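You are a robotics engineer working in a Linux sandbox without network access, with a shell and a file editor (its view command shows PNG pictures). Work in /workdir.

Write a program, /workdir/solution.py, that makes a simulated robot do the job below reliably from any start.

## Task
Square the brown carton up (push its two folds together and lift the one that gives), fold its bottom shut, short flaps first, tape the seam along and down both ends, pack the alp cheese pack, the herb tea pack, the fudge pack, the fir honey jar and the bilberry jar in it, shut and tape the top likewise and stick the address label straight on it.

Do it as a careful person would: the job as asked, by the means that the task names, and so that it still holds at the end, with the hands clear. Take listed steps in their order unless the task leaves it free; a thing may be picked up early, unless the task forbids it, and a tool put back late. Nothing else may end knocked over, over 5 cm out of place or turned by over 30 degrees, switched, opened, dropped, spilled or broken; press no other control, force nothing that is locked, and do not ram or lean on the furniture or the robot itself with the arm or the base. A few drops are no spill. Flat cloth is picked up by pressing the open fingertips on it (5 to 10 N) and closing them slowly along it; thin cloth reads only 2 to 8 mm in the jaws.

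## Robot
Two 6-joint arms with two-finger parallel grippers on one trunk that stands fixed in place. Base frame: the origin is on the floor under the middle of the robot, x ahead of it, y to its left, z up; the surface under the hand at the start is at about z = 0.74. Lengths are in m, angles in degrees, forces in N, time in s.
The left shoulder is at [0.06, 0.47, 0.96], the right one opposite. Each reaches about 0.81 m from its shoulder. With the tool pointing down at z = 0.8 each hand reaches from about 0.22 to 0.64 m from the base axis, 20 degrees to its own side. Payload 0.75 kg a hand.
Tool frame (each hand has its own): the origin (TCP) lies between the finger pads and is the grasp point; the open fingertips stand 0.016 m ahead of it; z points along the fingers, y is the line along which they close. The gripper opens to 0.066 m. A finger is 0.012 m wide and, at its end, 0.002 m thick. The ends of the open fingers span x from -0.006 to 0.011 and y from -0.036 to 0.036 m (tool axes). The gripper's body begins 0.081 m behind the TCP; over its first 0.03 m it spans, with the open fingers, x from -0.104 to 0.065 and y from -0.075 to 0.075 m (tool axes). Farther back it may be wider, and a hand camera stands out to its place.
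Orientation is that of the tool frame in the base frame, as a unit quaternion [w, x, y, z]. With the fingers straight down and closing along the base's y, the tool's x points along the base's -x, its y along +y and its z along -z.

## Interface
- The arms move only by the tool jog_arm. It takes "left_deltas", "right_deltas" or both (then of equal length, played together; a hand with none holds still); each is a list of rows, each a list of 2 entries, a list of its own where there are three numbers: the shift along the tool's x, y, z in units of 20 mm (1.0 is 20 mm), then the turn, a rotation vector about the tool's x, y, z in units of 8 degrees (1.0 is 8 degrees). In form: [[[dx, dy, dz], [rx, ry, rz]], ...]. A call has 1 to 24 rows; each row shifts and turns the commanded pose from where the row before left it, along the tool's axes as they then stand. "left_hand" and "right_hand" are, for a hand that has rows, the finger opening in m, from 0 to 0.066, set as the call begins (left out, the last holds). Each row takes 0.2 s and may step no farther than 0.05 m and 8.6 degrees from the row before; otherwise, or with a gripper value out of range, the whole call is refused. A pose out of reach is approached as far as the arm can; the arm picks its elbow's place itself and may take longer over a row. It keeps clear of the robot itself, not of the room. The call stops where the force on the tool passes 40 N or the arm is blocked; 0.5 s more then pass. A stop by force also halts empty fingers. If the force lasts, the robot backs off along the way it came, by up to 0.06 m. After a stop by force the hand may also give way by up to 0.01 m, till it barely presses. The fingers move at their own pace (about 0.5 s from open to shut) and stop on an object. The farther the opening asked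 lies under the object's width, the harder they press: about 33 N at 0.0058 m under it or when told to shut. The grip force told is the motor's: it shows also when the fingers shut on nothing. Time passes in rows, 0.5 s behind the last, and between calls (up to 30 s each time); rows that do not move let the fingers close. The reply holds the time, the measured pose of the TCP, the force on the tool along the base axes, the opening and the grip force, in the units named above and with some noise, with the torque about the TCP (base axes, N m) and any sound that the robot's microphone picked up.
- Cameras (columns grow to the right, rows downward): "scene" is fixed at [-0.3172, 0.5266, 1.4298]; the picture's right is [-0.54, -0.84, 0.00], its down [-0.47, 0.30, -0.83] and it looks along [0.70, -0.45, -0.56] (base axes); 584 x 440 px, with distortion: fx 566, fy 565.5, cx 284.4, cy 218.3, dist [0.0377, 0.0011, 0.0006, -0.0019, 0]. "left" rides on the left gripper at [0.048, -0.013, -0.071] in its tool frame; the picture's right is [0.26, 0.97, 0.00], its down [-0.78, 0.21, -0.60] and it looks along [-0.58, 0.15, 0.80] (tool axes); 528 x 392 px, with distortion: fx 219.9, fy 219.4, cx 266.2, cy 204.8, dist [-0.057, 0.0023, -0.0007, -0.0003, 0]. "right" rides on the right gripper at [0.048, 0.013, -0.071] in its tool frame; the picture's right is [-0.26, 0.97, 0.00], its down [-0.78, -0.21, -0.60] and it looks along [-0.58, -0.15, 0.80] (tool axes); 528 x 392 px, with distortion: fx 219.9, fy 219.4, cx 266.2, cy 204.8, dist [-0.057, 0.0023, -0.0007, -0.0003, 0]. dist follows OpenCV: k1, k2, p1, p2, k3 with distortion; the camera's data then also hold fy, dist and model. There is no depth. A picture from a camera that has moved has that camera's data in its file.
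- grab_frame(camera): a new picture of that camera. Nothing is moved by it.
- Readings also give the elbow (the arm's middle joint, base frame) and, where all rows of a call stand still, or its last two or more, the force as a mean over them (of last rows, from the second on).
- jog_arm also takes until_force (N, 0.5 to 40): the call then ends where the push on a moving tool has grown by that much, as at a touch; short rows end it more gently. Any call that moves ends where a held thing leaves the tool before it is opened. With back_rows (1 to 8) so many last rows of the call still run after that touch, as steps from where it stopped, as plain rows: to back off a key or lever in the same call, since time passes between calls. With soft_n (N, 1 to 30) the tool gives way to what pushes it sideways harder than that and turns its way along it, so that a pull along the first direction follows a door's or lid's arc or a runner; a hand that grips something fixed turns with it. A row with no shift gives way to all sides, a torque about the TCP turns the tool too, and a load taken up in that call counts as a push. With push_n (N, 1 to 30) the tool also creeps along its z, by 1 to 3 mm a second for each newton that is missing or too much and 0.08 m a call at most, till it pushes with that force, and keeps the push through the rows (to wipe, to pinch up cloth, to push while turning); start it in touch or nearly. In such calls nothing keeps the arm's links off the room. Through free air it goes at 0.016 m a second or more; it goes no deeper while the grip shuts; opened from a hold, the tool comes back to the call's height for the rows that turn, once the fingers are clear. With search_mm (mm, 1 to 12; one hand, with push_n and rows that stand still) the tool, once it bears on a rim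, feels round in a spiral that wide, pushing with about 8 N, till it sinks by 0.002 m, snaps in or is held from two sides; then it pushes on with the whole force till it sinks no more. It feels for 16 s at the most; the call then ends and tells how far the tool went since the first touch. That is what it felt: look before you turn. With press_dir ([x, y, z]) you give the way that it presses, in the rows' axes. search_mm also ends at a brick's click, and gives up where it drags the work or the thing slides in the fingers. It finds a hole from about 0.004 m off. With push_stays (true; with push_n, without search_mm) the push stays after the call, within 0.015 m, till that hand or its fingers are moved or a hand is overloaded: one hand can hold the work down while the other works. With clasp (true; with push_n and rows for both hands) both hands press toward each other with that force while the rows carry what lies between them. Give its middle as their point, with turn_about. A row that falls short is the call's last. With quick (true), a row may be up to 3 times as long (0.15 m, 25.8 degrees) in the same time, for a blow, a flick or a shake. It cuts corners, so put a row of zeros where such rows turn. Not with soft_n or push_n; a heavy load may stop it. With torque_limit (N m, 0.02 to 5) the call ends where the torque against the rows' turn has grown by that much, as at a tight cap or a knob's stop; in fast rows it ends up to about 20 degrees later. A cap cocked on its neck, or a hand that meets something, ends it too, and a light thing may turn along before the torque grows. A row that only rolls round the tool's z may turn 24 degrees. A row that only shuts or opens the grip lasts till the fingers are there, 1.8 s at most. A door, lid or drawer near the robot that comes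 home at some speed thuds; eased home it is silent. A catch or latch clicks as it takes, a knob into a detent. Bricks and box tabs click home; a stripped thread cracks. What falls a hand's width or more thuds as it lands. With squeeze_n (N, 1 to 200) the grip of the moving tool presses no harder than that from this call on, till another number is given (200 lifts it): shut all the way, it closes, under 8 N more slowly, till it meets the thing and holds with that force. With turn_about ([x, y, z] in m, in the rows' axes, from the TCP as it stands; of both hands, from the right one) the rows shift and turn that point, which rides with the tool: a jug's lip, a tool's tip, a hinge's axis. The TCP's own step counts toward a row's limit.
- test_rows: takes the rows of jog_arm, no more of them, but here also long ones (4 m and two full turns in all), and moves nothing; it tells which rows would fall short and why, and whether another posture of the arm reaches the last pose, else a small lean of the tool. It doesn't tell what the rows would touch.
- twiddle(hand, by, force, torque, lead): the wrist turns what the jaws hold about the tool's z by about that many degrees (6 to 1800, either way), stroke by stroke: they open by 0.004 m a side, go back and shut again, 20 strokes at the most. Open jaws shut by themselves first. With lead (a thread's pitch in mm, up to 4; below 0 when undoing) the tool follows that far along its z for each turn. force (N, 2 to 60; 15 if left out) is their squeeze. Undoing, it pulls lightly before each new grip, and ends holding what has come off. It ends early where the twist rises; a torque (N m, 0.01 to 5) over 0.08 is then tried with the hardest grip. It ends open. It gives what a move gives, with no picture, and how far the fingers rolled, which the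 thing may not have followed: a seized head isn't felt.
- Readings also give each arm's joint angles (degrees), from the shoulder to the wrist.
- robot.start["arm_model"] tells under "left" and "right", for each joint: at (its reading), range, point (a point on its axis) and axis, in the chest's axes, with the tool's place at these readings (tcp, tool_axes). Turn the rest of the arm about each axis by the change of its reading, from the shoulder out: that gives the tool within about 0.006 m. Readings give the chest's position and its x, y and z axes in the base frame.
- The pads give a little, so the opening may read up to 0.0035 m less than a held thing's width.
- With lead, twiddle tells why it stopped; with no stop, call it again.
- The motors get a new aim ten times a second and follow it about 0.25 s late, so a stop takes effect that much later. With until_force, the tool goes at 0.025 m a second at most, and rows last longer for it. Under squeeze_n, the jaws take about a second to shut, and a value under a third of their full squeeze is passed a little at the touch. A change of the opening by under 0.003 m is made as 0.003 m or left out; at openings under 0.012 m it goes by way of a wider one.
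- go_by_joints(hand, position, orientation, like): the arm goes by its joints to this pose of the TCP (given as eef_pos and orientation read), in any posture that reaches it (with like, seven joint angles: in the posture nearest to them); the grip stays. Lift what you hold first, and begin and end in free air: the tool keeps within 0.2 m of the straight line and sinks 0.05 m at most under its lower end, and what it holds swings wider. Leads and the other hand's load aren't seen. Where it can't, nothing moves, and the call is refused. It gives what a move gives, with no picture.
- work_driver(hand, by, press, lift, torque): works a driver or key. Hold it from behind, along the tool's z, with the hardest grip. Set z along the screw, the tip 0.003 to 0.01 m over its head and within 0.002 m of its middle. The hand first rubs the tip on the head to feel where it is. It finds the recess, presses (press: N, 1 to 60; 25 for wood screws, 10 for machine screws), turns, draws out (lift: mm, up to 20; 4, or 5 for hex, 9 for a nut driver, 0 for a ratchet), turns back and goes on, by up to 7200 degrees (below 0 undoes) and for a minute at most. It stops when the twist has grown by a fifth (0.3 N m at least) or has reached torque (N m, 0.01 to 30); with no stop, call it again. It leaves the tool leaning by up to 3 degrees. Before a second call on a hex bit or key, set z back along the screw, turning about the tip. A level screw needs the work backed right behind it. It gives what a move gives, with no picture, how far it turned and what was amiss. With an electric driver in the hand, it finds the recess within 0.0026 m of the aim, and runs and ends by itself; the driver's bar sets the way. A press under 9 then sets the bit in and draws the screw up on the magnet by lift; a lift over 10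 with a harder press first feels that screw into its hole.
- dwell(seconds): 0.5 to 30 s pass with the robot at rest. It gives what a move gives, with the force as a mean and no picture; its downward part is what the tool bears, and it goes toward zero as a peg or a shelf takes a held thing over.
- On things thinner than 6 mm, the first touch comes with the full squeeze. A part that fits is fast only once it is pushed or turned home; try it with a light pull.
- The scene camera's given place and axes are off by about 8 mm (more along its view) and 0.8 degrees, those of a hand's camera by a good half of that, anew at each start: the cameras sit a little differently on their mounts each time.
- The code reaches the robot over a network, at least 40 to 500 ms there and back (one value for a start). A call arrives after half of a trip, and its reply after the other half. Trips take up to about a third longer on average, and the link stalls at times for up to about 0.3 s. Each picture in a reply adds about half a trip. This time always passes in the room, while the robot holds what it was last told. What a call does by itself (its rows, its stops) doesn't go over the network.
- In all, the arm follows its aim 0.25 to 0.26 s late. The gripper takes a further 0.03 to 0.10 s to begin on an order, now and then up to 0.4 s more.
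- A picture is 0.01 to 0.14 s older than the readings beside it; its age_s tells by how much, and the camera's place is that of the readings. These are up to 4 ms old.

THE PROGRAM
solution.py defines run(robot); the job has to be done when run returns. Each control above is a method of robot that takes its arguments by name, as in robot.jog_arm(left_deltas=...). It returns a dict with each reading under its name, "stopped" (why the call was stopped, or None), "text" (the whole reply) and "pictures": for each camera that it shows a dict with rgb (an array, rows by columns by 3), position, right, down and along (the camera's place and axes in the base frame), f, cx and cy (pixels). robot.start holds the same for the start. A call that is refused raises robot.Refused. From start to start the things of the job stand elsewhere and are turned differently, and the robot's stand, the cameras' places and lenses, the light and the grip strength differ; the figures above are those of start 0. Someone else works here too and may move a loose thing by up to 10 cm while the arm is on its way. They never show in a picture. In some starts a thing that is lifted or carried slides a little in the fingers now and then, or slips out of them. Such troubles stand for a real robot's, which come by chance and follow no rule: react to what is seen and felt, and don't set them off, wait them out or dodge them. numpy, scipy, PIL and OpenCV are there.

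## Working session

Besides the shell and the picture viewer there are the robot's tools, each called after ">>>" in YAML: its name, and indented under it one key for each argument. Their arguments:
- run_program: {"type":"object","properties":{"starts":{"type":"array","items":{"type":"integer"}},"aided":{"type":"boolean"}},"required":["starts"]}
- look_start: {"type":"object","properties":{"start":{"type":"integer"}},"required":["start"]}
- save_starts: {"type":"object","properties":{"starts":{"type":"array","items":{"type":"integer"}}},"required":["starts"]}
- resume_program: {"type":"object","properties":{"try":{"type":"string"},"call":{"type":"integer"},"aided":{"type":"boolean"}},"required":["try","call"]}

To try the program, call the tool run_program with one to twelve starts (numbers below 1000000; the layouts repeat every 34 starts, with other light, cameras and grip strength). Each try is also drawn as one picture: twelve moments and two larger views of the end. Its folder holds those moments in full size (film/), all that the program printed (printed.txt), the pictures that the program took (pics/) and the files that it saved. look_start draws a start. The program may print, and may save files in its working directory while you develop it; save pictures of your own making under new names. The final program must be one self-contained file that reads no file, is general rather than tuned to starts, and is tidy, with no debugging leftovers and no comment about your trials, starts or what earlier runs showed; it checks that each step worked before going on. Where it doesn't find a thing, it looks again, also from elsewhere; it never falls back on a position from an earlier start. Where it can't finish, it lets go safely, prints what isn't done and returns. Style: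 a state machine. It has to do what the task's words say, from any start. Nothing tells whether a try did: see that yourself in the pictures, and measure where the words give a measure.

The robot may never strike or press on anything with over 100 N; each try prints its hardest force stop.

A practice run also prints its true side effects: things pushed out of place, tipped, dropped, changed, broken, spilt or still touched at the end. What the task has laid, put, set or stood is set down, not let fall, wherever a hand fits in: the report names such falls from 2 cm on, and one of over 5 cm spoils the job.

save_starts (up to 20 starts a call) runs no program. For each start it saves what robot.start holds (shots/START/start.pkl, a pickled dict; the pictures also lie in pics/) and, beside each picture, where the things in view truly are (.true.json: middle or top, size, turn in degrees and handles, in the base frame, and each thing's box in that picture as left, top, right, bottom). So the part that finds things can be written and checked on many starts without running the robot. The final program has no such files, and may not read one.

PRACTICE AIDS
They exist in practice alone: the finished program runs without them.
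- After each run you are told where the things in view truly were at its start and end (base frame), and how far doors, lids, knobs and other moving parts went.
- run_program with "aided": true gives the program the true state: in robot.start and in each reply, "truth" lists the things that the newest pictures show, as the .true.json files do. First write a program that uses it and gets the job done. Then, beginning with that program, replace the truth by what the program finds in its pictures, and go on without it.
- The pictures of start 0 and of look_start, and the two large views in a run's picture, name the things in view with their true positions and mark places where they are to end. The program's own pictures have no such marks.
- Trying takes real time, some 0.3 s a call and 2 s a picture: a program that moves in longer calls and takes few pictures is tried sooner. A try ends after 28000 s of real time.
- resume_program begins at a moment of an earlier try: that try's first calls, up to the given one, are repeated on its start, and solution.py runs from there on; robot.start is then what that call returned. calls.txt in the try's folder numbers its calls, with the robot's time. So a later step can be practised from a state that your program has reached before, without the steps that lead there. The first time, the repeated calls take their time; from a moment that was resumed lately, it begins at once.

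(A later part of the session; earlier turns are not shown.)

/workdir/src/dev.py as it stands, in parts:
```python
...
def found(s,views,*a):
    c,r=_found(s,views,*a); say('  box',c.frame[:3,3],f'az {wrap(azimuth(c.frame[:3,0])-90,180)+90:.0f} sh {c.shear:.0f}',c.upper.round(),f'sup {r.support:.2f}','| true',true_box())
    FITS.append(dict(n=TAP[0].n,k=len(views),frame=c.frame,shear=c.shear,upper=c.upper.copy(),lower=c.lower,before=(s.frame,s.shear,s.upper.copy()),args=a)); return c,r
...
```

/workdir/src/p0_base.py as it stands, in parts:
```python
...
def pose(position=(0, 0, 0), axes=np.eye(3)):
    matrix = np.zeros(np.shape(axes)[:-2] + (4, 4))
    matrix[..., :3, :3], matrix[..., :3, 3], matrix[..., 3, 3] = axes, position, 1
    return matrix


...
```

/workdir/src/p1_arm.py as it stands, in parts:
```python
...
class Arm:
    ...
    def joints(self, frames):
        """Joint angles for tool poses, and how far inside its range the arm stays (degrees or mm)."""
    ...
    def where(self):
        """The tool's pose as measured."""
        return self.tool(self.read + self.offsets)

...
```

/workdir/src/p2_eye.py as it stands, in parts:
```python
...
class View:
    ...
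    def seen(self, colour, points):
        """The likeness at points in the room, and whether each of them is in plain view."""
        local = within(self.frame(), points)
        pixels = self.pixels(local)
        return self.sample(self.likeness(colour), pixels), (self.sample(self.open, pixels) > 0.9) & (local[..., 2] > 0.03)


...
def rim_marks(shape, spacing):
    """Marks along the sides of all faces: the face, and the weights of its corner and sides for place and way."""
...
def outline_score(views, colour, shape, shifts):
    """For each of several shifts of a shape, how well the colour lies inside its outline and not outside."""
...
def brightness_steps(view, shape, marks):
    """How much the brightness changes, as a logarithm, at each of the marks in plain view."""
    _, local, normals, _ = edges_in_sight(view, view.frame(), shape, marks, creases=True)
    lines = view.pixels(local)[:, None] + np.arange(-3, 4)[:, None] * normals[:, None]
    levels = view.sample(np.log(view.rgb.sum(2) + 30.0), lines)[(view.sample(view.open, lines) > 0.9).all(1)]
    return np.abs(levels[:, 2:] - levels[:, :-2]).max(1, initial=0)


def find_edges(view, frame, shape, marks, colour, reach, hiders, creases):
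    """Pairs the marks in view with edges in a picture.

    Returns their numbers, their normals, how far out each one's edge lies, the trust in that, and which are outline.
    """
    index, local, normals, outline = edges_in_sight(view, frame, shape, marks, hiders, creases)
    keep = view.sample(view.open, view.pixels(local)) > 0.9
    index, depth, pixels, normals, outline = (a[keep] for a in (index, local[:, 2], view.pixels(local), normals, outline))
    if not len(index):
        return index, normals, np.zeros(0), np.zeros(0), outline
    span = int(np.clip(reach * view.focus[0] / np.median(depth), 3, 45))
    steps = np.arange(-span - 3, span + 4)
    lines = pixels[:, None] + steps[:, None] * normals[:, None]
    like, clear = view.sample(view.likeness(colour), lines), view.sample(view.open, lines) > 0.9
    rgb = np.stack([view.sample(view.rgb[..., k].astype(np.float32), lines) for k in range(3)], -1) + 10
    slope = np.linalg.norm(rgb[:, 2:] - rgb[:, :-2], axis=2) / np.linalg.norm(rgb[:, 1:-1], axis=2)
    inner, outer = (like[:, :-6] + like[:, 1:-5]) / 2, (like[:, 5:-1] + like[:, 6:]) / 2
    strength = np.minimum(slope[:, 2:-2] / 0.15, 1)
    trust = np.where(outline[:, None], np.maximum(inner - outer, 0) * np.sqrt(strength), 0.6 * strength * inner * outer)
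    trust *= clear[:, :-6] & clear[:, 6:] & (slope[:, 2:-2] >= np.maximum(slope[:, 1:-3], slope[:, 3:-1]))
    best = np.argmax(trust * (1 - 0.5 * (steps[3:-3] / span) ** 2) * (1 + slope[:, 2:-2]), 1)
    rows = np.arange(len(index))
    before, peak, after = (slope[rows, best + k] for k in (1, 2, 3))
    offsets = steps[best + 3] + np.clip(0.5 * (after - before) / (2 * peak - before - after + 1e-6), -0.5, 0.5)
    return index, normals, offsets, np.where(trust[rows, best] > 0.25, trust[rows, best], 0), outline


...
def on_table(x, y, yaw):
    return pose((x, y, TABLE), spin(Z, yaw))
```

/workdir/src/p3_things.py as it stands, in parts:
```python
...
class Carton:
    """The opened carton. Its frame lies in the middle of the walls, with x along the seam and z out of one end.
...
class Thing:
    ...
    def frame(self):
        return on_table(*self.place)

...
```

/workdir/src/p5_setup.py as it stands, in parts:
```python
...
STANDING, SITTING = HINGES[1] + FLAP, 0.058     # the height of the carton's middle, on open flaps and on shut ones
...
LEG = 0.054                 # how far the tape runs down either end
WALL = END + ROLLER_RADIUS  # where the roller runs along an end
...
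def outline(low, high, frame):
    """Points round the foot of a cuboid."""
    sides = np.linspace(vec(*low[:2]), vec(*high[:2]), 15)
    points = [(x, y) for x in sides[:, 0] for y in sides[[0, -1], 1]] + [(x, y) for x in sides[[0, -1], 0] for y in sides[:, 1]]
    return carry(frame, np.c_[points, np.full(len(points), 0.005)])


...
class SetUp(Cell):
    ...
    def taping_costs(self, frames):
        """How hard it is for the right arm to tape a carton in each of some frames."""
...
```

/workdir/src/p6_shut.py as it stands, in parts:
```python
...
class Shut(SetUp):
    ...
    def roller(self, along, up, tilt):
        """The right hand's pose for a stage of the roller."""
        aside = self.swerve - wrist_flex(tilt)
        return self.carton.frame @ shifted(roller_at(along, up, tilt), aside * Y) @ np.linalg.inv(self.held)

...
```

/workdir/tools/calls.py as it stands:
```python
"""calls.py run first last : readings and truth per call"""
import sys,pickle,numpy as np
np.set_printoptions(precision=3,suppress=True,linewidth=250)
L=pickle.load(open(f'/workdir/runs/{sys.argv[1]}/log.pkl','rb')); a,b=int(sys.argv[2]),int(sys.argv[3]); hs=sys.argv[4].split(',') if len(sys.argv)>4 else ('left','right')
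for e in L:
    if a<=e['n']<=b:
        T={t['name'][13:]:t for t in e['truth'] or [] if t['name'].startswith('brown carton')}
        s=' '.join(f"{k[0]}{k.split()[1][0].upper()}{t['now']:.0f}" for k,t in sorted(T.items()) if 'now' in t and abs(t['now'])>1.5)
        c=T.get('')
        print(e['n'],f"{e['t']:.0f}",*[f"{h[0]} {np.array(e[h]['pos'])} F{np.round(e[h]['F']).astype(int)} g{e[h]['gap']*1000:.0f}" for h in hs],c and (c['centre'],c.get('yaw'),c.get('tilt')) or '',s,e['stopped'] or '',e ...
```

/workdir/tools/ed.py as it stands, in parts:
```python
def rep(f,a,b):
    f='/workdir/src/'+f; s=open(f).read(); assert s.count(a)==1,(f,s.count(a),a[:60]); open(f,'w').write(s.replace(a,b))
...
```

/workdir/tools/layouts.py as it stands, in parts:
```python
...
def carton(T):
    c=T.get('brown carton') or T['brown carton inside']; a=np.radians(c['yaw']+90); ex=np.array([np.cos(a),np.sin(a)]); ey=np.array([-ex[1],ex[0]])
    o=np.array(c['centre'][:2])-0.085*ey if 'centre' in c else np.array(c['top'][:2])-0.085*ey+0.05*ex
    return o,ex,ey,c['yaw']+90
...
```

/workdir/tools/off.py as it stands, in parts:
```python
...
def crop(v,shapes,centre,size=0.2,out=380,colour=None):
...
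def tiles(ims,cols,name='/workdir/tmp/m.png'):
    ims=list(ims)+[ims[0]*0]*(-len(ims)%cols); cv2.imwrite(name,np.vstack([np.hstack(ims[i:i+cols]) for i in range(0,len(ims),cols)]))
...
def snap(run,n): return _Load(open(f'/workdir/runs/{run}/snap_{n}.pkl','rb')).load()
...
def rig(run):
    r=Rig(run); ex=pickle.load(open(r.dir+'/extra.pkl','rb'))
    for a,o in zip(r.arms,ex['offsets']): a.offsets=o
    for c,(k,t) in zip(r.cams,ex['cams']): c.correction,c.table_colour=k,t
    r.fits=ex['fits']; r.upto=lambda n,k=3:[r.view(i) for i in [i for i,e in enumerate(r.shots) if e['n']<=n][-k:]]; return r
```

View /workdir/runs/070_start14/film.png

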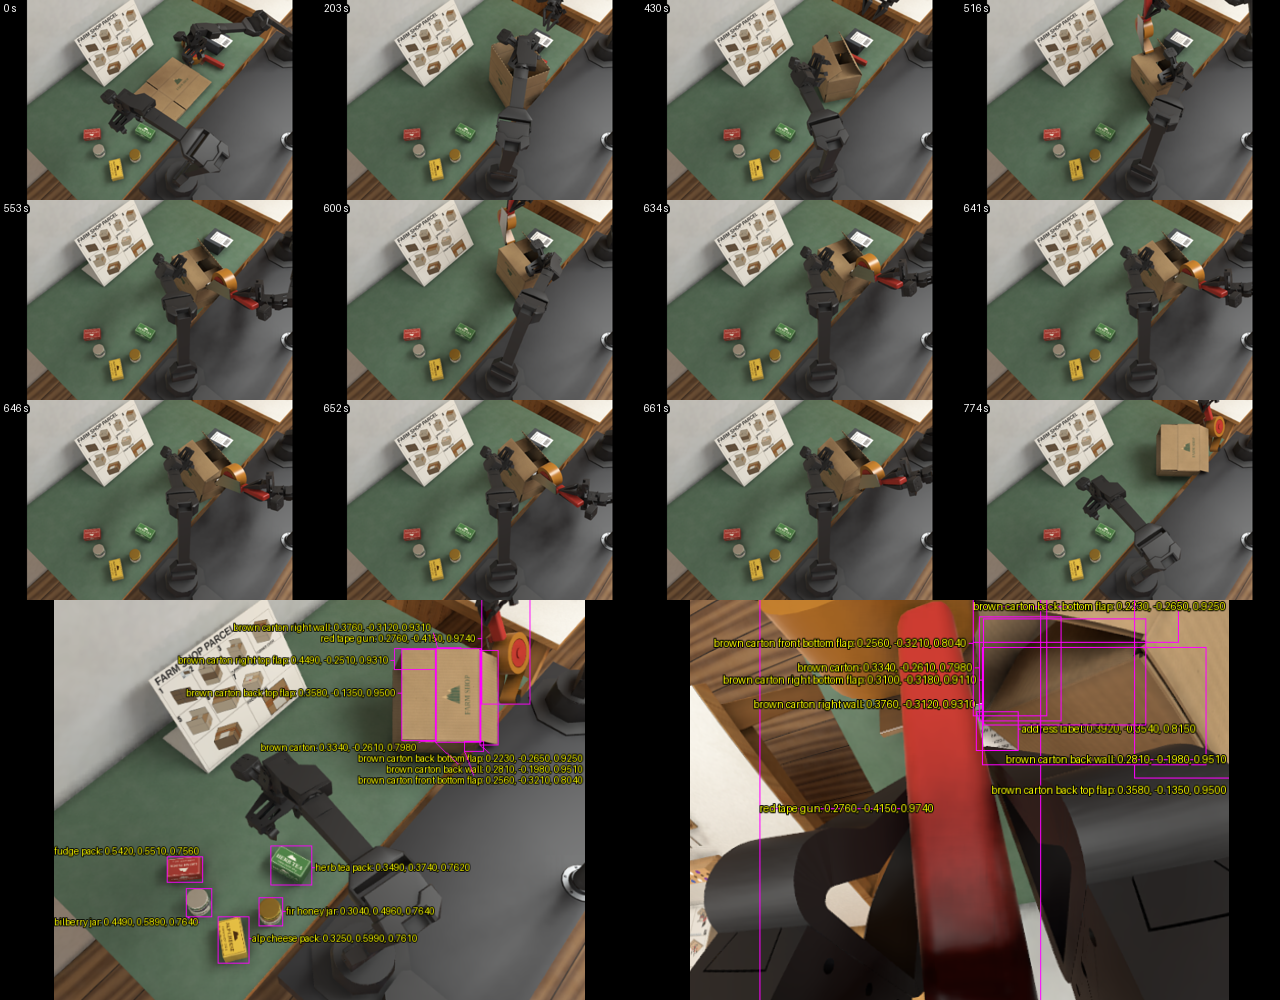

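```bash
cd /workdir; python3 tools/calls.py 070_start14 213 226 | cut -c1-220; python3 tools/calls.py 070_start14 171 179 | cut -c1-220; python3 tools/calls.py 070_start8 166 177 | cut -c1-220
```

```text
214 384 l [0.381 0.108 1.039] F[ 0 -1  2] g0 r [ 0.272 -0.095  1.048] F[3 6 1] g0 ([0.289, -0.079, 0.881], -26.0, 90) bW90 fB9 lB88 lW90 rB86 rW90  
215 385 l [0.381 0.108 1.039] F[0 0 2] g0 r [ 0.272 -0.095  1.047] F[2 6 2] g0 ([0.289, -0.079, 0.881], -26.0, 90) bW90 fB9 lB88 lW90 rB86 rW90  
219 387 l [0.384 0.106 1.05 ] F[-5  4 -3] g0 r [ 0.275 -0.091  1.056] F[-1  0 -2] g0 ([0.289, -0.079, 0.881], -26.0, 90) bW90 fB9 fT4 lB88 lW90 rB86  
220 388 l [0.381 0.106 1.043] F[ 4 -3  2] g0 r [ 0.274 -0.096  1.048] F[2 3 1] g0 ([0.289, -0.079, 0.881], -26.0, 90) bW90 fB9 fT4 lB88 lW90 rB86  
221 390 l [0.38  0.108 0.999] F[ 2 -1  2] g0 r [ 0.272 -0.096  1.008] F[1 1 2] g0 ([0.289, -0.079, 0.881], -26.0, 90) bW90 fB9 fT4 lB88 lW90 rB86  
222 394 l [0.346 0.04  0.966] F[ 1 -1  2] g0 r [ 0.306 -0.025  0.975] F[-2 -5 -1] g0 ([0.267, -0.123, 0.88], -37.0, 83) bB3 bW92 fB32 lB89 lW88 rB88  
223 398 l [0.351 0.042 0.945] F[ 7  3 18] g0 r [ 0.304 -0.026  0.939] F[1 0 4] g0 ([0.264, -0.128, 0.879], -41.0, 89) bB3 bW89 fB30 fT13 lB88 lW91 rB87  
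224 399 l [0.354 0.055 0.987] F[ 0 -1 -2] g0 r [ 0.295 -0.042  0.995] F[2 7 0] g0 ([0.268, -0.128, 0.881], -39.0, 90) bB3 bW90 fB30 fT4 lB88 lW90 rB86  
225 401 l [0.355 0.054 1.036] F[-3  2 -3] g0 r [ 0.296 -0.042  1.045] F[-2 -3 -2] g0 ([0.268, -0.128, 0.881], -39.0, 90) bB3 bW90 fB30 fT4 lB88 lW90 rB86  
226 404 l [0.364 0.093 1.145] F[ 1  0 -2] g66 r [ 0.33  -0.095  1.149] F[-1  1 -3] g66 ([0.268, -0.128, 0.881], -39.0, 90) bB3 bW90 fB30 fT4 lB88 lW90 rB86  
171 314 l [0.267 0.037 1.022] F[-1  3 -1] g0 r [ 0.384 -0.017  1.022] F[0 2 2] g0 ([0.286, -0.069, 0.881], -25.0, 90) bW92 lB87 lW88 rB84 rW88  
175 317 l [0.266 0.04  0.981] F[ 0 -1  1] g0 r [ 0.384 -0.016  0.983] F[0 0 2] g0 ([0.286, -0.069, 0.881], -25.0, 90) bW92 lB87 lW88 rB84 rW88  
176 320 l [0.249 0.046 0.923] F[ 1 -1  4] g0 r [ 0.39  -0.007  0.963] F[-12   0  23] g0 ([0.286, -0.072, 0.883], -26.0, 90) bW90 fB11 lB131 lW90 rB84 rW90  
177 323 l [0.243 0.05  0.916] F[ 10 -13   2] g0 r [ 0.395 -0.003  0.957] F[-14   6  25] g0 ([0.283, -0.081, 0.882], -27.0, 90) bW89 fB22 lB146 lW91 rB85 rW91  
178 325 l [0.255 0.043 0.937] F[-1 -1 -1] g0 r [ 0.388 -0.013  0.955] F[ 2  8 13] g0 ([0.279, -0.088, 0.877], -30.0, 88) bW88 fB22 lB109 lW92 rB88 rW92  
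179 326 l [0.257 0.042 0.985] F[ 0  1 -3] g0 r [ 0.393 -0.018  0.997] F[0 0 0] g0 ([0.288, -0.079, 0.881], -26.0, 90) bW89 fB9 lB88 lW91 rB84 rW91  
167 266 l [0.399 0.06  1.044] F[ 6 -5  1] g0 r [ 0.302 -0.146  1.052] F[5 4 2] g0 ([0.31, -0.122, 0.881], -25.0, 90) bW92 lB93 lW88 rB93 rW88  
171 268 l [0.397 0.062 1.051] F[ 5 -4  2] g0 r [ 0.302 -0.146  1.051] F[4 4 2] g0 ([0.31, -0.122, 0.881], -25.0, 90) bW92 lB93 lW88 rB93  
172 269 l [0.398 0.062 1.052] F[-4  4 -2] g0 r [ 0.301 -0.146  1.051] F[3 4 1] g0 ([0.31, -0.122, 0.881], -25.0, 90) bW92 lB93 lW88 rB93  
173 270 l [0.397 0.063 1.011] F[ 1 -1  3] g0 r [ 0.302 -0.146  1.012] F[0 1 3] g0 ([0.31, -0.122, 0.881], -25.0, 90) bW92 lB93 lW88 rB93  
174 274 l [ 0.376 -0.002  0.986] F[5 3 6] g0 r [ 0.336 -0.078  0.983] F[-6 -8  4] g0 ([0.312, -0.122, 0.881], -24.0, 90) bB56 bW92 fB64 lB89 lW88 rB89  
175 278 l [ 0.365 -0.01   0.958] F[ 4 -1 17] g0 r [ 0.339 -0.074  0.957] F[ 3  0 17] g0 ([0.311, -0.124, 0.881], -24.0, 90) bB90 bW89 fB90 fT3 lB90 lW91 rB90  
176 280 l [0.373 0.011 0.994] F[ 0 -2 -2] g0 r [ 0.326 -0.095  1.001] F[3 6 1] g0 ([0.311, -0.122, 0.881], -24.0, 90) bB50 bW89 fB50 fT2 lB88 lW91 rB88  
177 281 l [0.375 0.009 1.048] F[-1  1 -3] g0 r [ 0.326 -0.095  1.049] F[-1  0 -4] g0 ([0.311, -0.122, 0.881], -24.0, 90) bB50 bW89 fB50 fT2 lB88 lW91 rB88  
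```

```bash
cd /workdir; sed -n '1,/sight_gun/p' runs/070_start19/printed.txt | cut -c1-165 | grep -v confirm | head -75; python3 tools/calls.py 070_start19 204 213 right | cut -c1-100
```

```text
[0 0s] survey
[37 55s] make_room
[40 68s] thing tape gun [0.708 -0.225 0.759] [0.75 0.71] ([0.55, -0.18, 0.769], -1.0)
[59 89s] flat [0.466 0.094 5.279] 0.71
[59 89s] square
[63 91s] flat [0.466 0.094 5.29 ] 0.72
[63 91s] dict_values([(0.025, 35, -20, 0), (-0.018, 0, -20, 0)])
[74 103s] table [0 0 -0.001] [0 0 -0.001]
[78 108s] ahead -0.0033569670666240337 0.002079777933775671 [0.468 -0.077 0.762]
[82 114s] lag 0.0005 29.5
[94 145s] true_up
[98 147s] box [0.483 0.058 0.828] az 89 sh 91 [0 0 -0 0] sup 0.75 | true [0.477 0.054 0.829] az 88 up 0.00 bW90 lW90 rW90
[98 147s] box [0.483 0.058 0.828] az 89 sh 91 [0 0 -0 1] sup 0.76 | true [0.477 0.054 0.829] az 88 up 0.00 bW90 lW90 rW90
[98 147s] stand_up
[118 184s] box [0.391 -0.015 0.882] az 150 sh 88 [3 1 1 3] sup 0.64 | true [0.384 -0.02 0.881] az 149 up -1.00 bW93 lW87 rW87
[118 184s] box [0.39 -0.015 0.882] az 150 sh 88 [3 1 1 3] sup 0.63 | true [0.384 -0.02 0.881] az 149 up -1.00 bW93 lW87 rW87
[118 184s] box [0.391 -0.015 0.882] az 150 sh 88 [4 2 1 3] sup 0.64 | true [0.384 -0.02 0.881] az 149 up -1.00 bW93 lW87 rW87
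[118 184s] fold_short_flaps
[122 186s] box [0.391 -0.015 0.882] az 149 sh 88 [3 1 1 4] sup 0.62 | true [0.384 -0.02 0.881] az 149 up -1.00 bW93 lW87 rW87
[122 186s] box [0.39 -0.015 0.882] az 149 sh 88 [4 1 1 4] sup 0.63 | true [0.384 -0.02 0.881] az 149 up -1.00 bW93 lW87 rW87
[122 186s] box [0.39 -0.015 0.882] az 149 sh 88 [4 1 1 4] sup 0.63 | true [0.384 -0.02 0.881] az 149 up -1.00 bW93 lW87 rW87
[122 186s] dict_values([(-0.025, 0.1, -0.2, 135), (-0.025, 0.1, 0.55, 315)]) 4.0
[131 207s] held [0.383 -0.019 0.881] az 149 up -1.00 bW92 lB144 lW88 rB127 rW88 [array([3., 2., 1]), array([-7., 6., 6])]
[137 214s] box [0.391 -0.017 0.882] az 149 sh 88 [89 1 88 1] sup 0.60 | true [0.383 -0.021 0.881] az 149 up -1.00 bW92 lB85 lW88 rB72 rW88
[137 214s] box [0.391 -0.017 0.882] az 149 sh 88 [89 1 85 1] sup 0.60 | true [0.383 -0.021 0.881] az 149 up -1.00 bW92 lB85 lW88 rB72 rW88
[137 214s] box [0.391 -0.017 0.882] az 149 sh 88 [89 1 84 1] sup 0.60 | true [0.383 -0.021 0.881] az 149 up -1.00 bW92 lB85 lW88 rB72 rW88
[137 214s] short flaps [84 1.173 72 1.118]
[137 214s] dict_values([(0, 0.1, 0.05, 90), (0, 0.1, 0.3, 315)]) 5.56
[145 229s] held [0.386 -0.02 0.881] az 148 up -1.00 bW92 lB152 lW88 rB146 rW88 [array([1., 1., -1]), array([-3., 6., -4])]
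[151 236s] box [0.392 -0.02 0.882] az 148 sh 88 [92 -0 88 0] sup 0.59 | true [0.384 -0.022 0.881] az 147 up -1.00 bW92 lB89 lW88 rB84 rW88
[151 236s] box [0.392 -0.02 0.882] az 148 sh 88 [92 0 88 0] sup 0.60 | true [0.384 -0.022 0.881] az 147 up -1.00 bW92 lB89 lW88 rB84 rW88
[151 236s] box [0.392 -0.02 0.882] az 148 sh 88 [92 -0 88 0] sup 0.60 | true [0.384 -0.022 0.881] az 147 up -1.00 bW92 lB89 lW88 rB84 rW88
[151 236s] short flaps [84 -0.323 84 0.27 ]
[151 236s] tuck
[155 239s] box [0.392 -0.02 0.882] az 148 sh 88 [91 -0 87 0] sup 0.61 | true [0.384 -0.022 0.881] az 147 up -1.00 bW92 lB89 lW88 rB84 rW88
[155 239s] box [0.392 -0.02 0.882] az 148 sh 88 [91 -0 87 0] sup 0.62 | true [0.384 -0.022 0.881] az 147 up -1.00 bW92 lB89 lW88 rB84 rW88
[155 239s] box [0.392 -0.02 0.882] az 148 sh 88 [92 -0 87 0] sup 0.62 | true [0.384 -0.022 0.881] az 147 up -1.00 bW92 lB89 lW88 rB84 rW88
[155 239s] fold_long_flaps
[159 242s] box [0.392 -0.02 0.882] az 148 sh 88 [92 -1 87 0] sup 0.61 | true [0.384 -0.022 0.881] az 147 up -1.00 bW92 lB89 lW88 rB84 rW88
[159 242s] box [0.392 -0.02 0.882] az 148 sh 88 [92 -1 87 0] sup 0.61 | true [0.384 -0.022 0.881] az 147 up -1.00 bW92 lB89 lW88 rB84 rW88
[159 242s] box [0.392 -0.02 0.882] az 148 sh 88 [92 -1 87 0] sup 0.60 | true [0.384 -0.022 0.881] az 147 up -1.00 bW92 lB89 lW88 rB84 rW88
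[159 242s] dict_values([(0, 0.65, 0.3, 135), (0, 0.1, -0.2, 315)]) 0.89
[168 261s] held [0.382 -0.023 0.881] az 147 up -1.00 bB90 bW89 fB90 fT3 lB90 lW91 rB90 [array([4., -2., -0]), array([-2., -4., -2])]
[174 266s] box [0.388 -0.019 0.882] az 148 sh 91 [90 51 90 51] sup 0.45 | true [0.381 -0.021 0.881] az 147 up -1.00 bB50 bW89 fB50 fT2 lB89 lW91 rB88
[174 266s] box [0.388 -0.019 0.882] az 148 sh 91 [90 51 90 51] sup 0.46 | true [0.381 -0.021 0.881] az 147 up -1.00 bB50 bW89 fB50 fT2 lB89 lW91 rB88
[174 266s] box [0.388 -0.019 0.882] az 148 sh 91 [90 51 90 51] sup 0.46 | true [0.381 -0.021 0.881] az 147 up -1.00 bB50 bW89 fB50 fT2 lB89 lW91 rB88
[174 266s] place_for_taping
[178 269s] box [0.388 -0.019 0.882] az 148 sh 91 [90 51 90 51] sup 0.40 | true [0.381 -0.021 0.881] az 147 up -1.00 bB50 bW89 fB50 fT2 lB89 lW91 rB88
[178 269s] box [0.388 -0.019 0.882] az 148 sh 91 [90 51 90 51] sup 0.40 | true [0.381 -0.021 0.881] az 147 up -1.00 bB50 bW89 fB50 fT2 lB89 lW91 rB88
[178 269s] box [0.388 -0.019 0.882] az 148 sh 91 [90 51 90 51] sup 0.41 | true [0.381 -0.021 0.881] az 147 up -1.00 bB50 bW89 fB50 fT2 lB89 lW91 rB88
While trying to place the carton for taping: the carton does not show where it should be.
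[178 269s] TROUBLE [('place_for_taping', 2059), ('inspect', 1260), ('find_carton', 1245)]
[183 279s] place_for_taping
[187 282s] box [0.388 -0.019 0.882] az 148 sh 91 [90 50 90 51] sup 0.52 | true [0.381 -0.022 0.881] az 147 up -1.00 bB50 bW89 fB50 fT2 lB89 lW91 rB88 rW91
[187 282s] box [0.386 -0.021 0.882] az 148 sh 91 [90 51 90 51] sup 0.49 | true [0.381 -0.022 0.881] az 147 up -1.00 bB50 bW89 fB50 fT2 lB89 lW91 rB88 rW91
[187 282s] box [0.388 -0.019 0.882] az 148 sh 91 [90 50 90 51] sup 0.51 | true [0.381 -0.022 0.881] az 147 up -1.00 bB50 bW89 fB50 fT2 lB89 lW91 rB88 rW91
[187 282s] taping costs 1.43 0.14
[187 282s] dict_values([(35, 0, 0), (35, 0, 0)]) 0.38
[196 296s] slack -0.0005 [0.382 -0.026 0.881] az 151 up -1.00 bB49 bW92 fB50 lB89 lW88 rB89 rW88
[203 307s] box [0.401 -0.022 0.882] az 152 sh 88 [90 51 90 51] sup 0.60 | true [0.393 -0.025 0.881] az 152 up -1.00 bB49 bT2 bW92 fB50 lB89 lW88 rB89 rW88
[203 307s] box [0.401 -0.022 0.882] az 152 sh 88 [90 51 90 51] sup 0.60 | true [0.393 -0.025 0.881] az 152 up -1.00 bB49 bT2 bW92 fB50 lB89 lW88 rB89 rW88
[203 307s] box [0.401 -0.022 0.882] az 152 sh 88 [90 51 90 51] sup 0.60 | true [0.393 -0.025 0.881] az 152 up -1.00 bB49 bT2 bW92 fB50 lB89 lW88 rB89 rW88
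[203 307s] fetch_gun
[206 310s] thing tape gun [0.708 -0.229 -0.433] [0.71 0.71] ([0.55, -0.18, 0.769], -1.0)
While trying to take up the tape gun: the right arm can't follow its way.
[212 318s] TROUBLE [('fetch_gun', 1844), ('move', 420)]
[216 326s] fetch_gun
[216 326s] tape
[224 339s] box [0.401 -0.018 0.882] az 151 sh 87 [90 51 90 49] sup 0.06 | true [0.415 -0.005 0.881] az 163 up -1.00 bB49 bW92 fB50 lB89 lW88 rB89 rW88
[224 339s] box [0.422 0.001 0.882] az 164 sh 88 [90 51 90 50] sup 0.59 | true [0.415 -0.005 0.881] az 163 up -1.00 bB49 bW92 fB50 lB89 lW88 rB89 rW88
[224 339s] box [0.422 0.001 0.882] az 164 sh 88 [90 51 90 50] sup 0.59 | true [0.415 -0.005 0.881] az 163 up -1.00 bB49 bW92 fB50 lB89 lW88 rB89 rW88
[224 339s] gun [45.603 0 -0.001 0 -0 -0 0.059 0.068 -0.088] 0.02 366 true [-146 108 -13] own [-155 60 -32] box [416 -5 881] 162 49 F [-4 -3 -4] [-6 5 3]
While trying to tape the seam: the tape gun does not show in the hand.
[224 339s] TROUBLE [('tape', 1941), ('sight_gun', 1893)]
204 310 r [ 0.527 -0.226  0.94 ] F[-1  0  2] g66 ([0.349, -0.099, 0.881], -28.0, 90) bB49 fB50 lB89 
207 314 r [ 0.506 -0.198  0.859] F[-4 -3  0] g55 ([0.349, -0.099, 0.881], -28.0, 90) bB49 fB50 lB89 
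211 317 r [ 0.504 -0.198  0.767] F[1 2 1] g55 ([0.349, -0.099, 0.881], -28.0, 90) bB49 lB89 lW88 rB8
212 318 r [ 0.504 -0.199  0.766] F[2 2 7] g22 ([0.349, -0.099, 0.881], -28.0, 90) bB49 lB89 lW88 rB8
213 320 r [ 0.504 -0.199  0.766] F[2 2 7] g22 ([0.349, -0.099, 0.881], -28.0, 90) bB49 lB89 lW88 rB8
```

View /workdir/runs/070_start19/film.png

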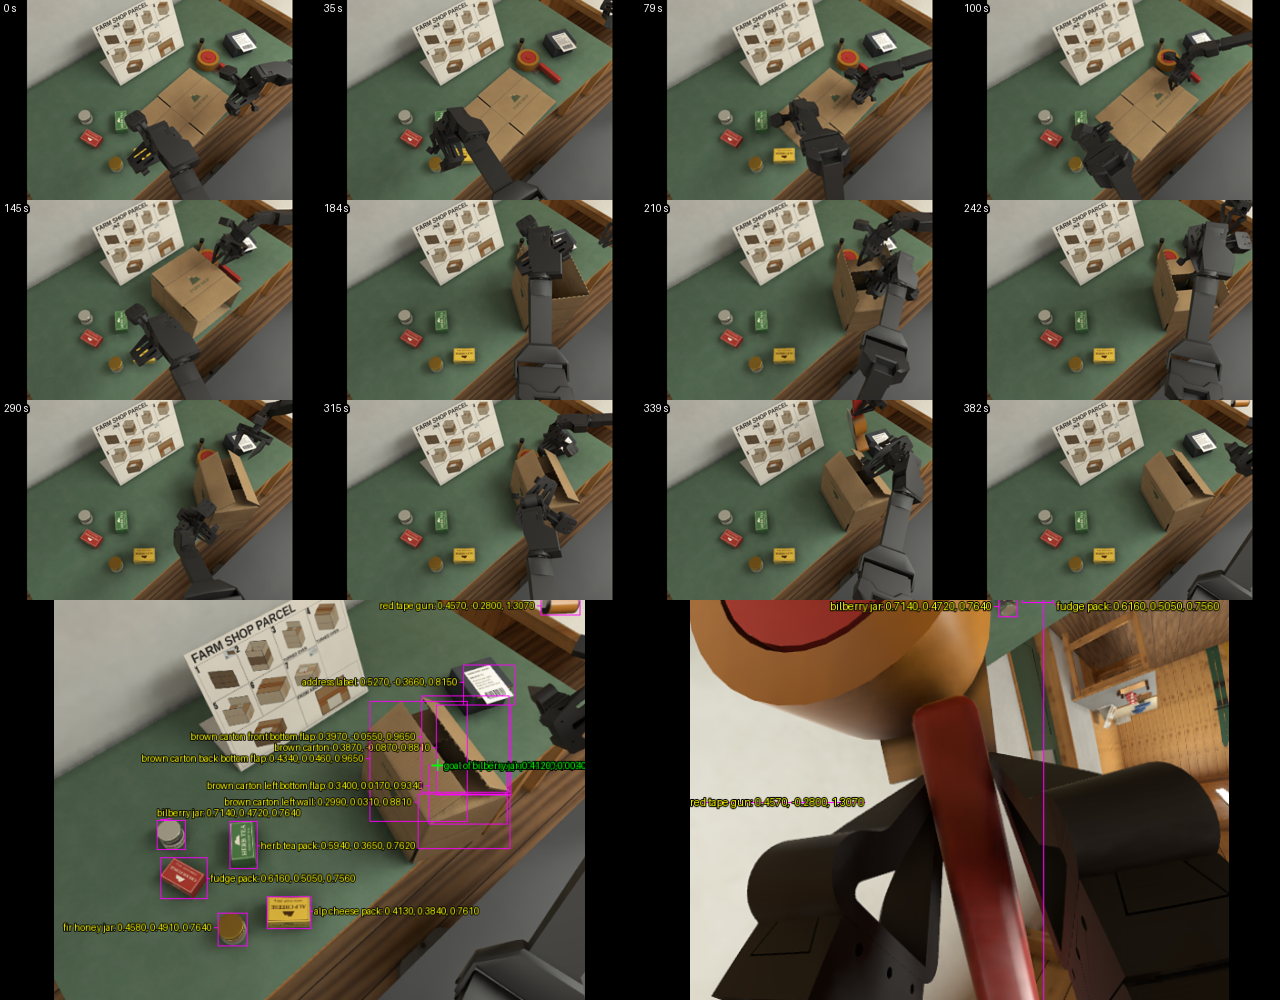

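```bash
cd /workdir; cat > tmp/h5.py <<'E'
exec(open('/workdir/tools/off.py').read())
r=rig(sys.argv[1]); n=int(sys.argv[2]); f=[x for x in r.fits if x['n']==n][-1]; V=r.upto(n,f['k'])
c=Carton(f['frame'],f['shear'],f['upper'],f['lower'])
ims=[]
for col in None,'card':
  for v in V:
    ims.append(crop(v,[c.shape],c.frame[:3,3]+0.02*Z,0.24,430,col))
for v in V:
    res=c.found([v],(),0.003,1,1,2)[1]; print(v.camera.name,round(res.support,2),res.marks,res.values)
tiles(ims,len(V))
E
python3 tmp/h5.py 070_start19 178
```

```text
left 0.4 164 [-0.     0.001 -0.185  0.101  0.04  -0.025 -0.013 -0.815]
right 0.48 196 [ 0.    -0.001 -0.005 -0.221 -0.051 -0.387 -0.164  0.07 ]
scene 0.21 95 [ 0.    -0.     0.096  0.064 -0.216  0.133  0.161  0.487]
```

View /workdir/tmp/m.png

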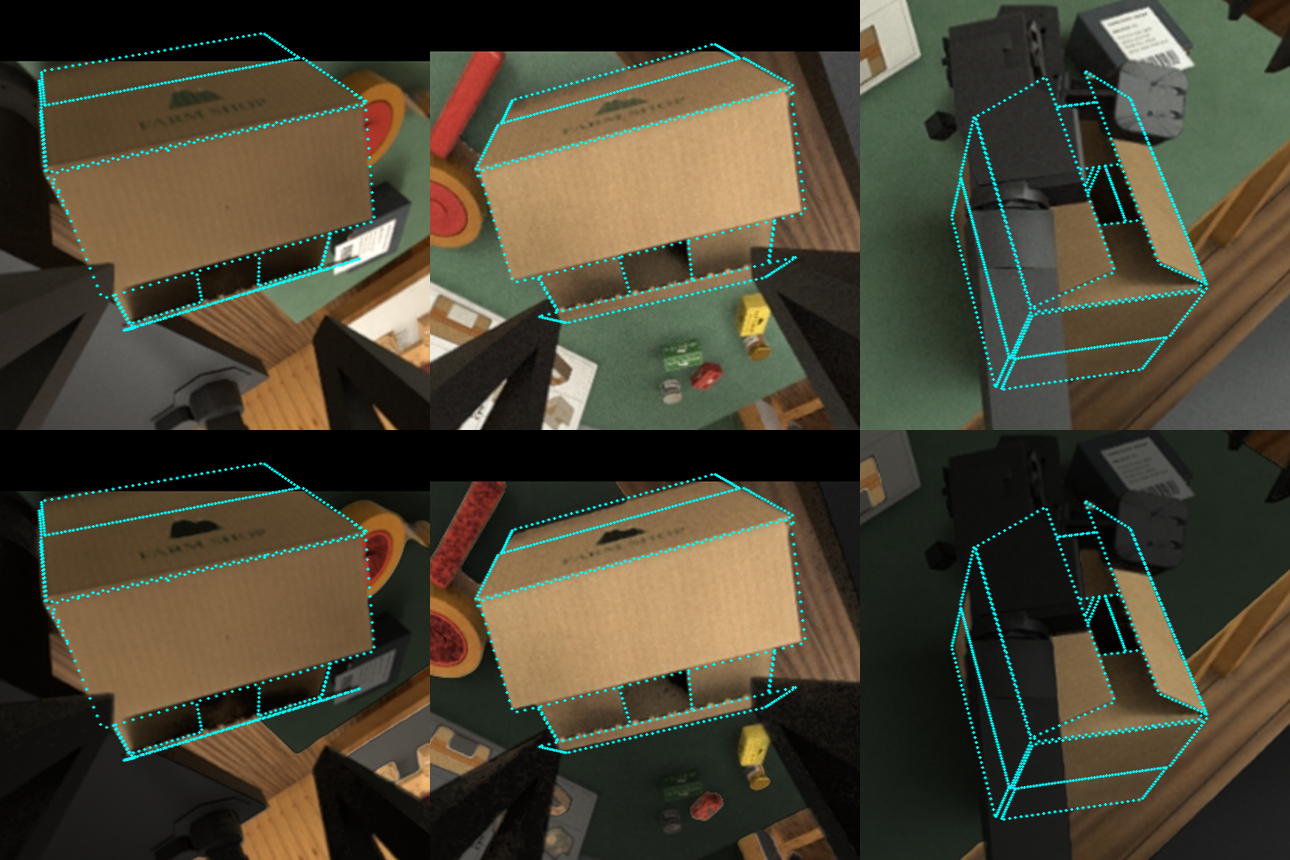

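```bash
cd /workdir; cat tools/ed.py; cat > tmp/e1.py <<'E'
exec(open('/workdir/tools/ed.py').read())
rep('p2_eye.py',"""    trust = np.where(outline[:, None], np.maximum(inner - outer, 0) * np.sqrt(strength), 0.6 * strength * inner * outer)
""","""    trust = np.maximum(outline[:, None] * (inner - outer) * np.sqrt(strength), creases * 0.6 * strength * inner * outer)
""")
E
python3 tmp/e1.py; cat > tmp/h6.py <<'E'
exec(open('/workdir/tools/off.py').read())
import re
for run in sys.argv[1:]:
    r=rig(run); old=[l for l in open(r.dir+'/printed.txt') if ' box [' in l and 'sup' in l]; seen=set()
    for f,l in zip(r.fits,old):
        if f['n'] in seen or f['n']>300: continue
        seen.add(f['n']); V=r.upto(f['n'],f['k']); c,res=Carton(*f['before'],f['lower']).found(V,*f['args'])
        print(run[4:],f['n'],re.search(r'sup (\S+)',l)[1],'->',f'{res.support:.2f}',((c.frame-f['frame'])[:2,3]*1000).round(),round(c.shear-f['shear']),c.upper.round(),l.split('up ')[-1].strip()[5:])
E
python3 tmp/h6.py 070_start19 070_start14 070_start0 | cut -c1-130
```

```text
def rep(f,a,b):
    f='/workdir/src/'+f; s=open(f).read(); assert s.count(a)==1,(f,s.count(a),a[:60]); open(f,'w').write(s.replace(a,b))
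def between(f,a,z,b):
    f='/workdir/src/'+f; s=open(f).read(); assert s.count(a)==1,(f,s.count(a),a[:60]); i=s.index(a); j=s.index(z,i+1) if z else len(s); open(f,'w').write(s[:i]+b+s[j:])
start19 98 0.75 -> 0.93 [-0.  0.] 0 [ 0.  0. -0.  0.] bW90 lW90 rW90
start19 118 0.64 -> 0.85 [ 1. -1.] 0 [3. 1. 1. 3.]  bW93 lW87 rW87
start19 122 0.62 -> 0.85 [ 1. -0.] 0 [3. 1. 1. 4.]  bW93 lW87 rW87
start19 137 0.60 -> 0.85 [-0. -0.] 0 [89.  1. 88.  1.]  bW92 lB85 lW88 rB72 rW88
start19 151 0.59 -> 0.84 [-1.  0.] 0 [92. -0. 87.  0.]  bW92 lB89 lW88 rB84 rW88
start19 155 0.61 -> 0.85 [-0.  0.] 0 [90. -0. 87.  0.]  bW92 lB89 lW88 rB84 rW88
start19 159 0.61 -> 0.85 [-1.  0.] 0 [92. -0. 87.  0.]  bW92 lB89 lW88 rB84 rW88
start19 174 0.45 -> 0.77 [-0. -0.] 0 [90. 51. 90. 51.]  bB50 bW89 fB50 fT2 lB89 lW91 rB88
start19 178 0.40 -> 0.76 [ 0. -0.] 0 [90. 51. 90. 51.]  bB50 bW89 fB50 fT2 lB89 lW91 rB88
start19 187 0.52 -> 0.79 [-0. -0.] 0 [90. 51. 90. 51.]  bB50 bW89 fB50 fT2 lB89 lW91 rB88 rW91
start19 203 0.60 -> 0.85 [-0.  0.] 0 [90. 51. 90. 51.]  bB49 bT2 bW92 fB50 lB89 lW88 rB89 rW88
start19 224 0.06 -> 0.29 [-2. -1.] 0 [90. 51. 90. 49.]  bB49 bW92 fB50 lB89 lW88 rB89 rW88
start14 92 0.78 -> 0.93 [-0.  0.] 0 [-0.  0. -0.  0.] bW89 lW91 rW91
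start14 110 0.67 -> 0.81 [-0.  0.] 0 [2. 1. 1. 1.]  bW92 lW88 rW88
start14 114 0.68 -> 0.82 [-0.  0.] 0 [2. 1. 2. 1.]  bW92 lW88 rW88
start14 128 0.73 -> 0.85 [-0.  0.] 0 [83.  1. 82.  1.]  bW92 lB82 lW88 rB79
start14 145 0.70 -> 0.80 [ 0. -0.] 0 [89.  2. 87. -0.]  bW92 lB87 lW88 rB84 rW88
start14 154 0.72 -> 0.80 [-0. -0.] 0 [84.  1. 80. -0.]  bW92 lB87 lW88 rB84 rW88
start14 169 0.82 -> 0.87 [-0. -0.] 0 [87.  0. 87.  2.]  bW92 lB87 lW88 rB84 rW88
start14 183 0.77 -> 0.83 [-0. -0.] 0 [90. 10. 86. -0.]  bW89 fB9 lB88 lW91 rB84 rW91
start14 191 0.72 -> 0.79 [-0. -0.] 0 [89. 10. 81.  0.]  bW89 fB9 lB88 lW91 rB84 rW91
start14 205 0.69 -> 0.78 [-0.  0.] 0 [90. 10. 88. -0.]  bW90 fB9 fT4 lB88 lW90 rB86 rW90
start14 209 0.69 -> 0.79 [-0.  0.] 0 [83. 10. 88. -0.]  bW90 fB9 fT4 lB88 lW90 rB86 rW90
start14 213 0.69 -> 0.79 [-0.  0.] 0 [81. 10. 88.  0.]  bW90 fB9 fT4 lB88 lW90 rB86 rW90
start14 229 0.08 -> 0.25 [1. 0.] -1 [90. 53. 90. 57.]  bB3 bW90 fB30 fT4 lB88 lW90 rB86 rW90
start14 233 0.49 -> 0.65 [ 0. -0.] 0 [90. 46. 89. 55.]  bB3 bW90 fB30 lB88 lW90 rB86 rW90
start14 245 0.11 -> 0.23 [0. 0.] 0 [90. 32. 89. 52.]  bB50 bT2 bW92 fB30 lB88 lW88 rB89 rW88
start14 260 0.61 -> 0.81 [ 0. -0.] 0 [90. 31. 90. 53.]  bB50 bT3 bW92 fB30 lB88 lW88 rB89 rW88
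start14 279 0.76 -> 0.77 [ 1. -1.] 0 [90. 31. 90. 53.]  bB50 bT3 bW92 fB30 lB88 lW88 rB89 rW88
start0 95 0.19 -> 0.23 [-0. -0.] 0 [ 0. -0. -0. -0.]  bW155 lW25
start0 99 0.20 -> 0.25 [2. 0.] 1 [-0.  0.  0.  0.]  bW155 lW25 rW25
start0 107 0.22 -> 0.27 [-0.  0.] 0 [-0.  0.  0.  0.]  bW155 lW25 rW25
start0 115 0.19 -> 0.24 [ 1. -0.] 0 [-0. -0.  0.  0.]  bW155 lW25 rW25
start0 123 0.20 -> 0.25 [0. 0.] 0 [ 0. -0.  0. -0.]  bW155 lW25 rW25
```

```bash
cd /workdir; cat > tmp/h7.py <<'E'
exec(open('/workdir/tools/off.py').read())
def scores(s,views,flap,angles):
    out=[]
    for angle in angles:
        shape = replace(s, upper=np.where(np.arange(4) == flap, angle, s.upper)).shape
        marks = faces, places, _ = rim_marks(shape, 0.006)
        marks = [part[(faces == 4 + flap) & (places[:, 2] > 0.3)] for part in marks]
        steps = np.concatenate([brightness_steps(view, shape, marks) for view in views])
        out.append(np.minimum(steps / 0.2, 1).sum() / (len(steps) + 15))
    return np.array(out)
A=np.arange(-12,93,3)
for run,ns in (('070_start14',(213,229,233,260)),('070_start19',(159,178)),('070_start8',(181,282))):
    r=rig(run)
    for n in ns:
        f=[x for x in r.fits if x['n']==n][-1]; V=r.upto(n,f['k']); c=Carton(f['frame'],f['shear'],f['upper'],f['lower'])
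        for flap in 1,3:
            s=scores(c,V,flap,A); o=np.array([outline_score(V,'card',replace(c,upper=np.where(np.arange(4)==flap,a,c.upper)).shape,np.zeros((1,3)))[0] for a in A])
            print(run[4:],n,flap,A[s.argmax()],A[o.argmax()],''.join(str(int(x*10)) for x in s))
E
time python3 tmp/h7.py
```

```text
start14 213 1 9 6 22222348853233444444344444444433333
start14 213 3 0 -3 33468543333333323443334444344333444
start14 229 1 33 24 33333333333456886444454433444444444
start14 229 3 3 0 22125874333333433333333343434444444
start14 233 1 33 24 22222343333445997444434444444444444
start14 233 3 3 3 21125874332233333333333333333333333
start14 260 1 33 30 22222223333358887654344444655566323
start14 260 3 51 60 11111111212333334556777654444444333
start19 159 1 0 0 33277652221222333344444443344334444
start19 159 3 0 -3 33378654333332222233332233333333334
start19 178 1 54 45 22222333333333434556788766667664322
start19 178 3 51 51 33222222222225554456688666653322332
start8 181 1 54 51 21111111111244222244688755454432222
start8 181 3 51 57 21111111111113344577787544422342222
start8 282 1 24 90 32223332223355322222333322221234422
start8 282 3 -12 90 44322223332223332222221111222233322
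real	0m13.140s
user	0m13.072s
sys	0m0.177s
```

```bash
cd /workdir; sed -n '/^\[311 /,/TROUBLE/p' runs/070_start14/printed.txt | cut -c1-150; cat > tmp/h8.py <<'E'
exec(open('/workdir/tools/off.py').read())
j=snap('070_start14',272); j.carton.frame=on_table(0.331,-0.005,156)@pose(STANDING*Z)
for st in [(-WALL-0.04,-0.02,0),(-WALL,-LEG,-3),(0,.012,15),(0.115,.012,54),(0.135,.012,58),(0.15,.012,58),(0.16,.012,58),(WALL,0,63),(WALL,-LEG,63),(WALL+0.012,-LEG,63),(WALL+.03,-.04,52),(WALL+.04,-.01,40)]:
    H=j.roller(*st); q,m=j.right.joints(H); print(np.round(st,3),H[:3,3],q.round(),round(m,1))
print(j.edge,j.fixed[0].frame[:3,3])
for x in 0.33,0.34,0.35,0.36: print(x,[np.round(j.taping_costs([on_table(x,y,a)@pose(STANDING*Z) for a in (145,150,155,160)]),1) for y in (-0.04,-0.02,0,0.02)])
E
python3 tmp/h8.py
```

```text
[311 548s] [0.12 0.012 58 ] true [105 -8 15] own [117 -4 2] box [324 -7 881] 158 28 F [-7 6 -4] [0 -0 10]
[313 549s] [0.124 0.012 58 ] true [110 -11 14] own [121 -5 2] box [324 -7 881] 158 28 F [-6 6 -3] [1 -1 9]
[315 550s] [0.128 0.012 58 ] true [113 -12 14] own [124 -6 2] box [324 -7 881] 158 28 F [-6 6 -3] [0 -1 11]
[317 552s] [0.132 0.012 58 ] true [117 -11 15] own [129 -6 2] box [324 -7 881] 158 28 F [-6 6 -2] [1 -1 10]
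[319 553s] [0.136 0.012 58 ] true [129 -10 10] own [135 -6 2] box [324 -7 881] 158 28 F [-5 6 -3] [0 0 10]
[321 554s] [0.14 0.012 58 ] true [132 -11 9] own [140 -6 0] box [324 -8 881] 157 28 F [-5 7 -2] [2 -2 13]
[323 556s] [0.144 0.012 58 ] true [140 -12 2] own [145 -5 -2] box [323 -8 881] 157 28 F [-6 7 -5] [2 -1 13]
While trying to tape the seam: the right arm can't follow its way.
[323 556s] TROUBLE [('tape', 1962), ('round_edge', 1929), ('roll', 1919)]
[-0.176 -0.02   0.   ] [ 0.523 -0.088  1.117] [ 32.  28.  49.  24.  68. -35.] 28.2
[-0.136 -0.054 -3.   ] [ 0.496 -0.076  1.081] [ 35.  23.  64.  26.  59. -37.] 42.9
[ 0.     0.012 15.   ] [0.316 0.006 1.151] [ 66.   9.  71. -13.  57.  -3.] 47.0
[ 0.115  0.012 54.   ] [0.102 0.104 1.096] [104.  33.  55. -64.  81.  20.] 32.5
[ 0.135  0.012 58.   ] [0.075 0.117 1.086] [107.  40.  47. -66.  85.  18.] 24.9
[ 0.15   0.012 58.   ] [0.062 0.123 1.086] [108.  43.  41. -66.  88.  16.] 15.6
[ 0.16   0.012 58.   ] [0.052 0.127 1.086] [109.  46.  36. -66.  89.  14.] 9.3
[ 0.136  0.    63.   ] [0.067 0.127 1.06 ] [108.  45.  45. -70.  86.  18.] 20.9
[ 0.136 -0.054 63.   ] [0.067 0.127 1.006] [108.  47.  53. -71.  83.  27.] 19.5
[ 0.148 -0.054 63.   ] [0.056 0.132 1.006] [109.  49.  48. -71.  85.  25.] 17.1
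[ 0.166 -0.04  52.   ] [0.06  0.122 1.048] [107.  41.  50. -63.  83.  25.] 25.0
[ 0.176 -0.01  40.   ] [0.081 0.112 1.103] [104.  33.  49. -53.  81.  23.] 27.7
0.2149999999999999 [0.832 0.    0.8  ]
0.33 [array([4., 0., 0., 0.]), array([15. ,  0.4,  0. ,  0. ]), array([32.9,  6.2,  0. ,  0. ]), array([57.9, 18.9,  1.5,  0.5])]
0.34 [array([3.1, 0. , 0. , 0. ]), array([13.2,  0.1,  0. ,  0. ]), array([30.3,  5. ,  0. ,  0.2]), array([54.5, 16.8,  1.4,  2. ])]
0.35 [array([2.3, 0. , 0. , 0. ]), array([11.6,  0. ,  0. ,  0.1]), array([27.9,  4. ,  0. ,  1.4]), array([51.4, 14.9,  1.3,  4.5])]
0.36 [array([1.7, 0. , 0. , 0.1]), array([10.2,  0. ,  0. ,  1.1]), array([25.8,  3.1,  0. ,  3.7]), array([48.7, 13.2,  1.3,  8.1])]
```

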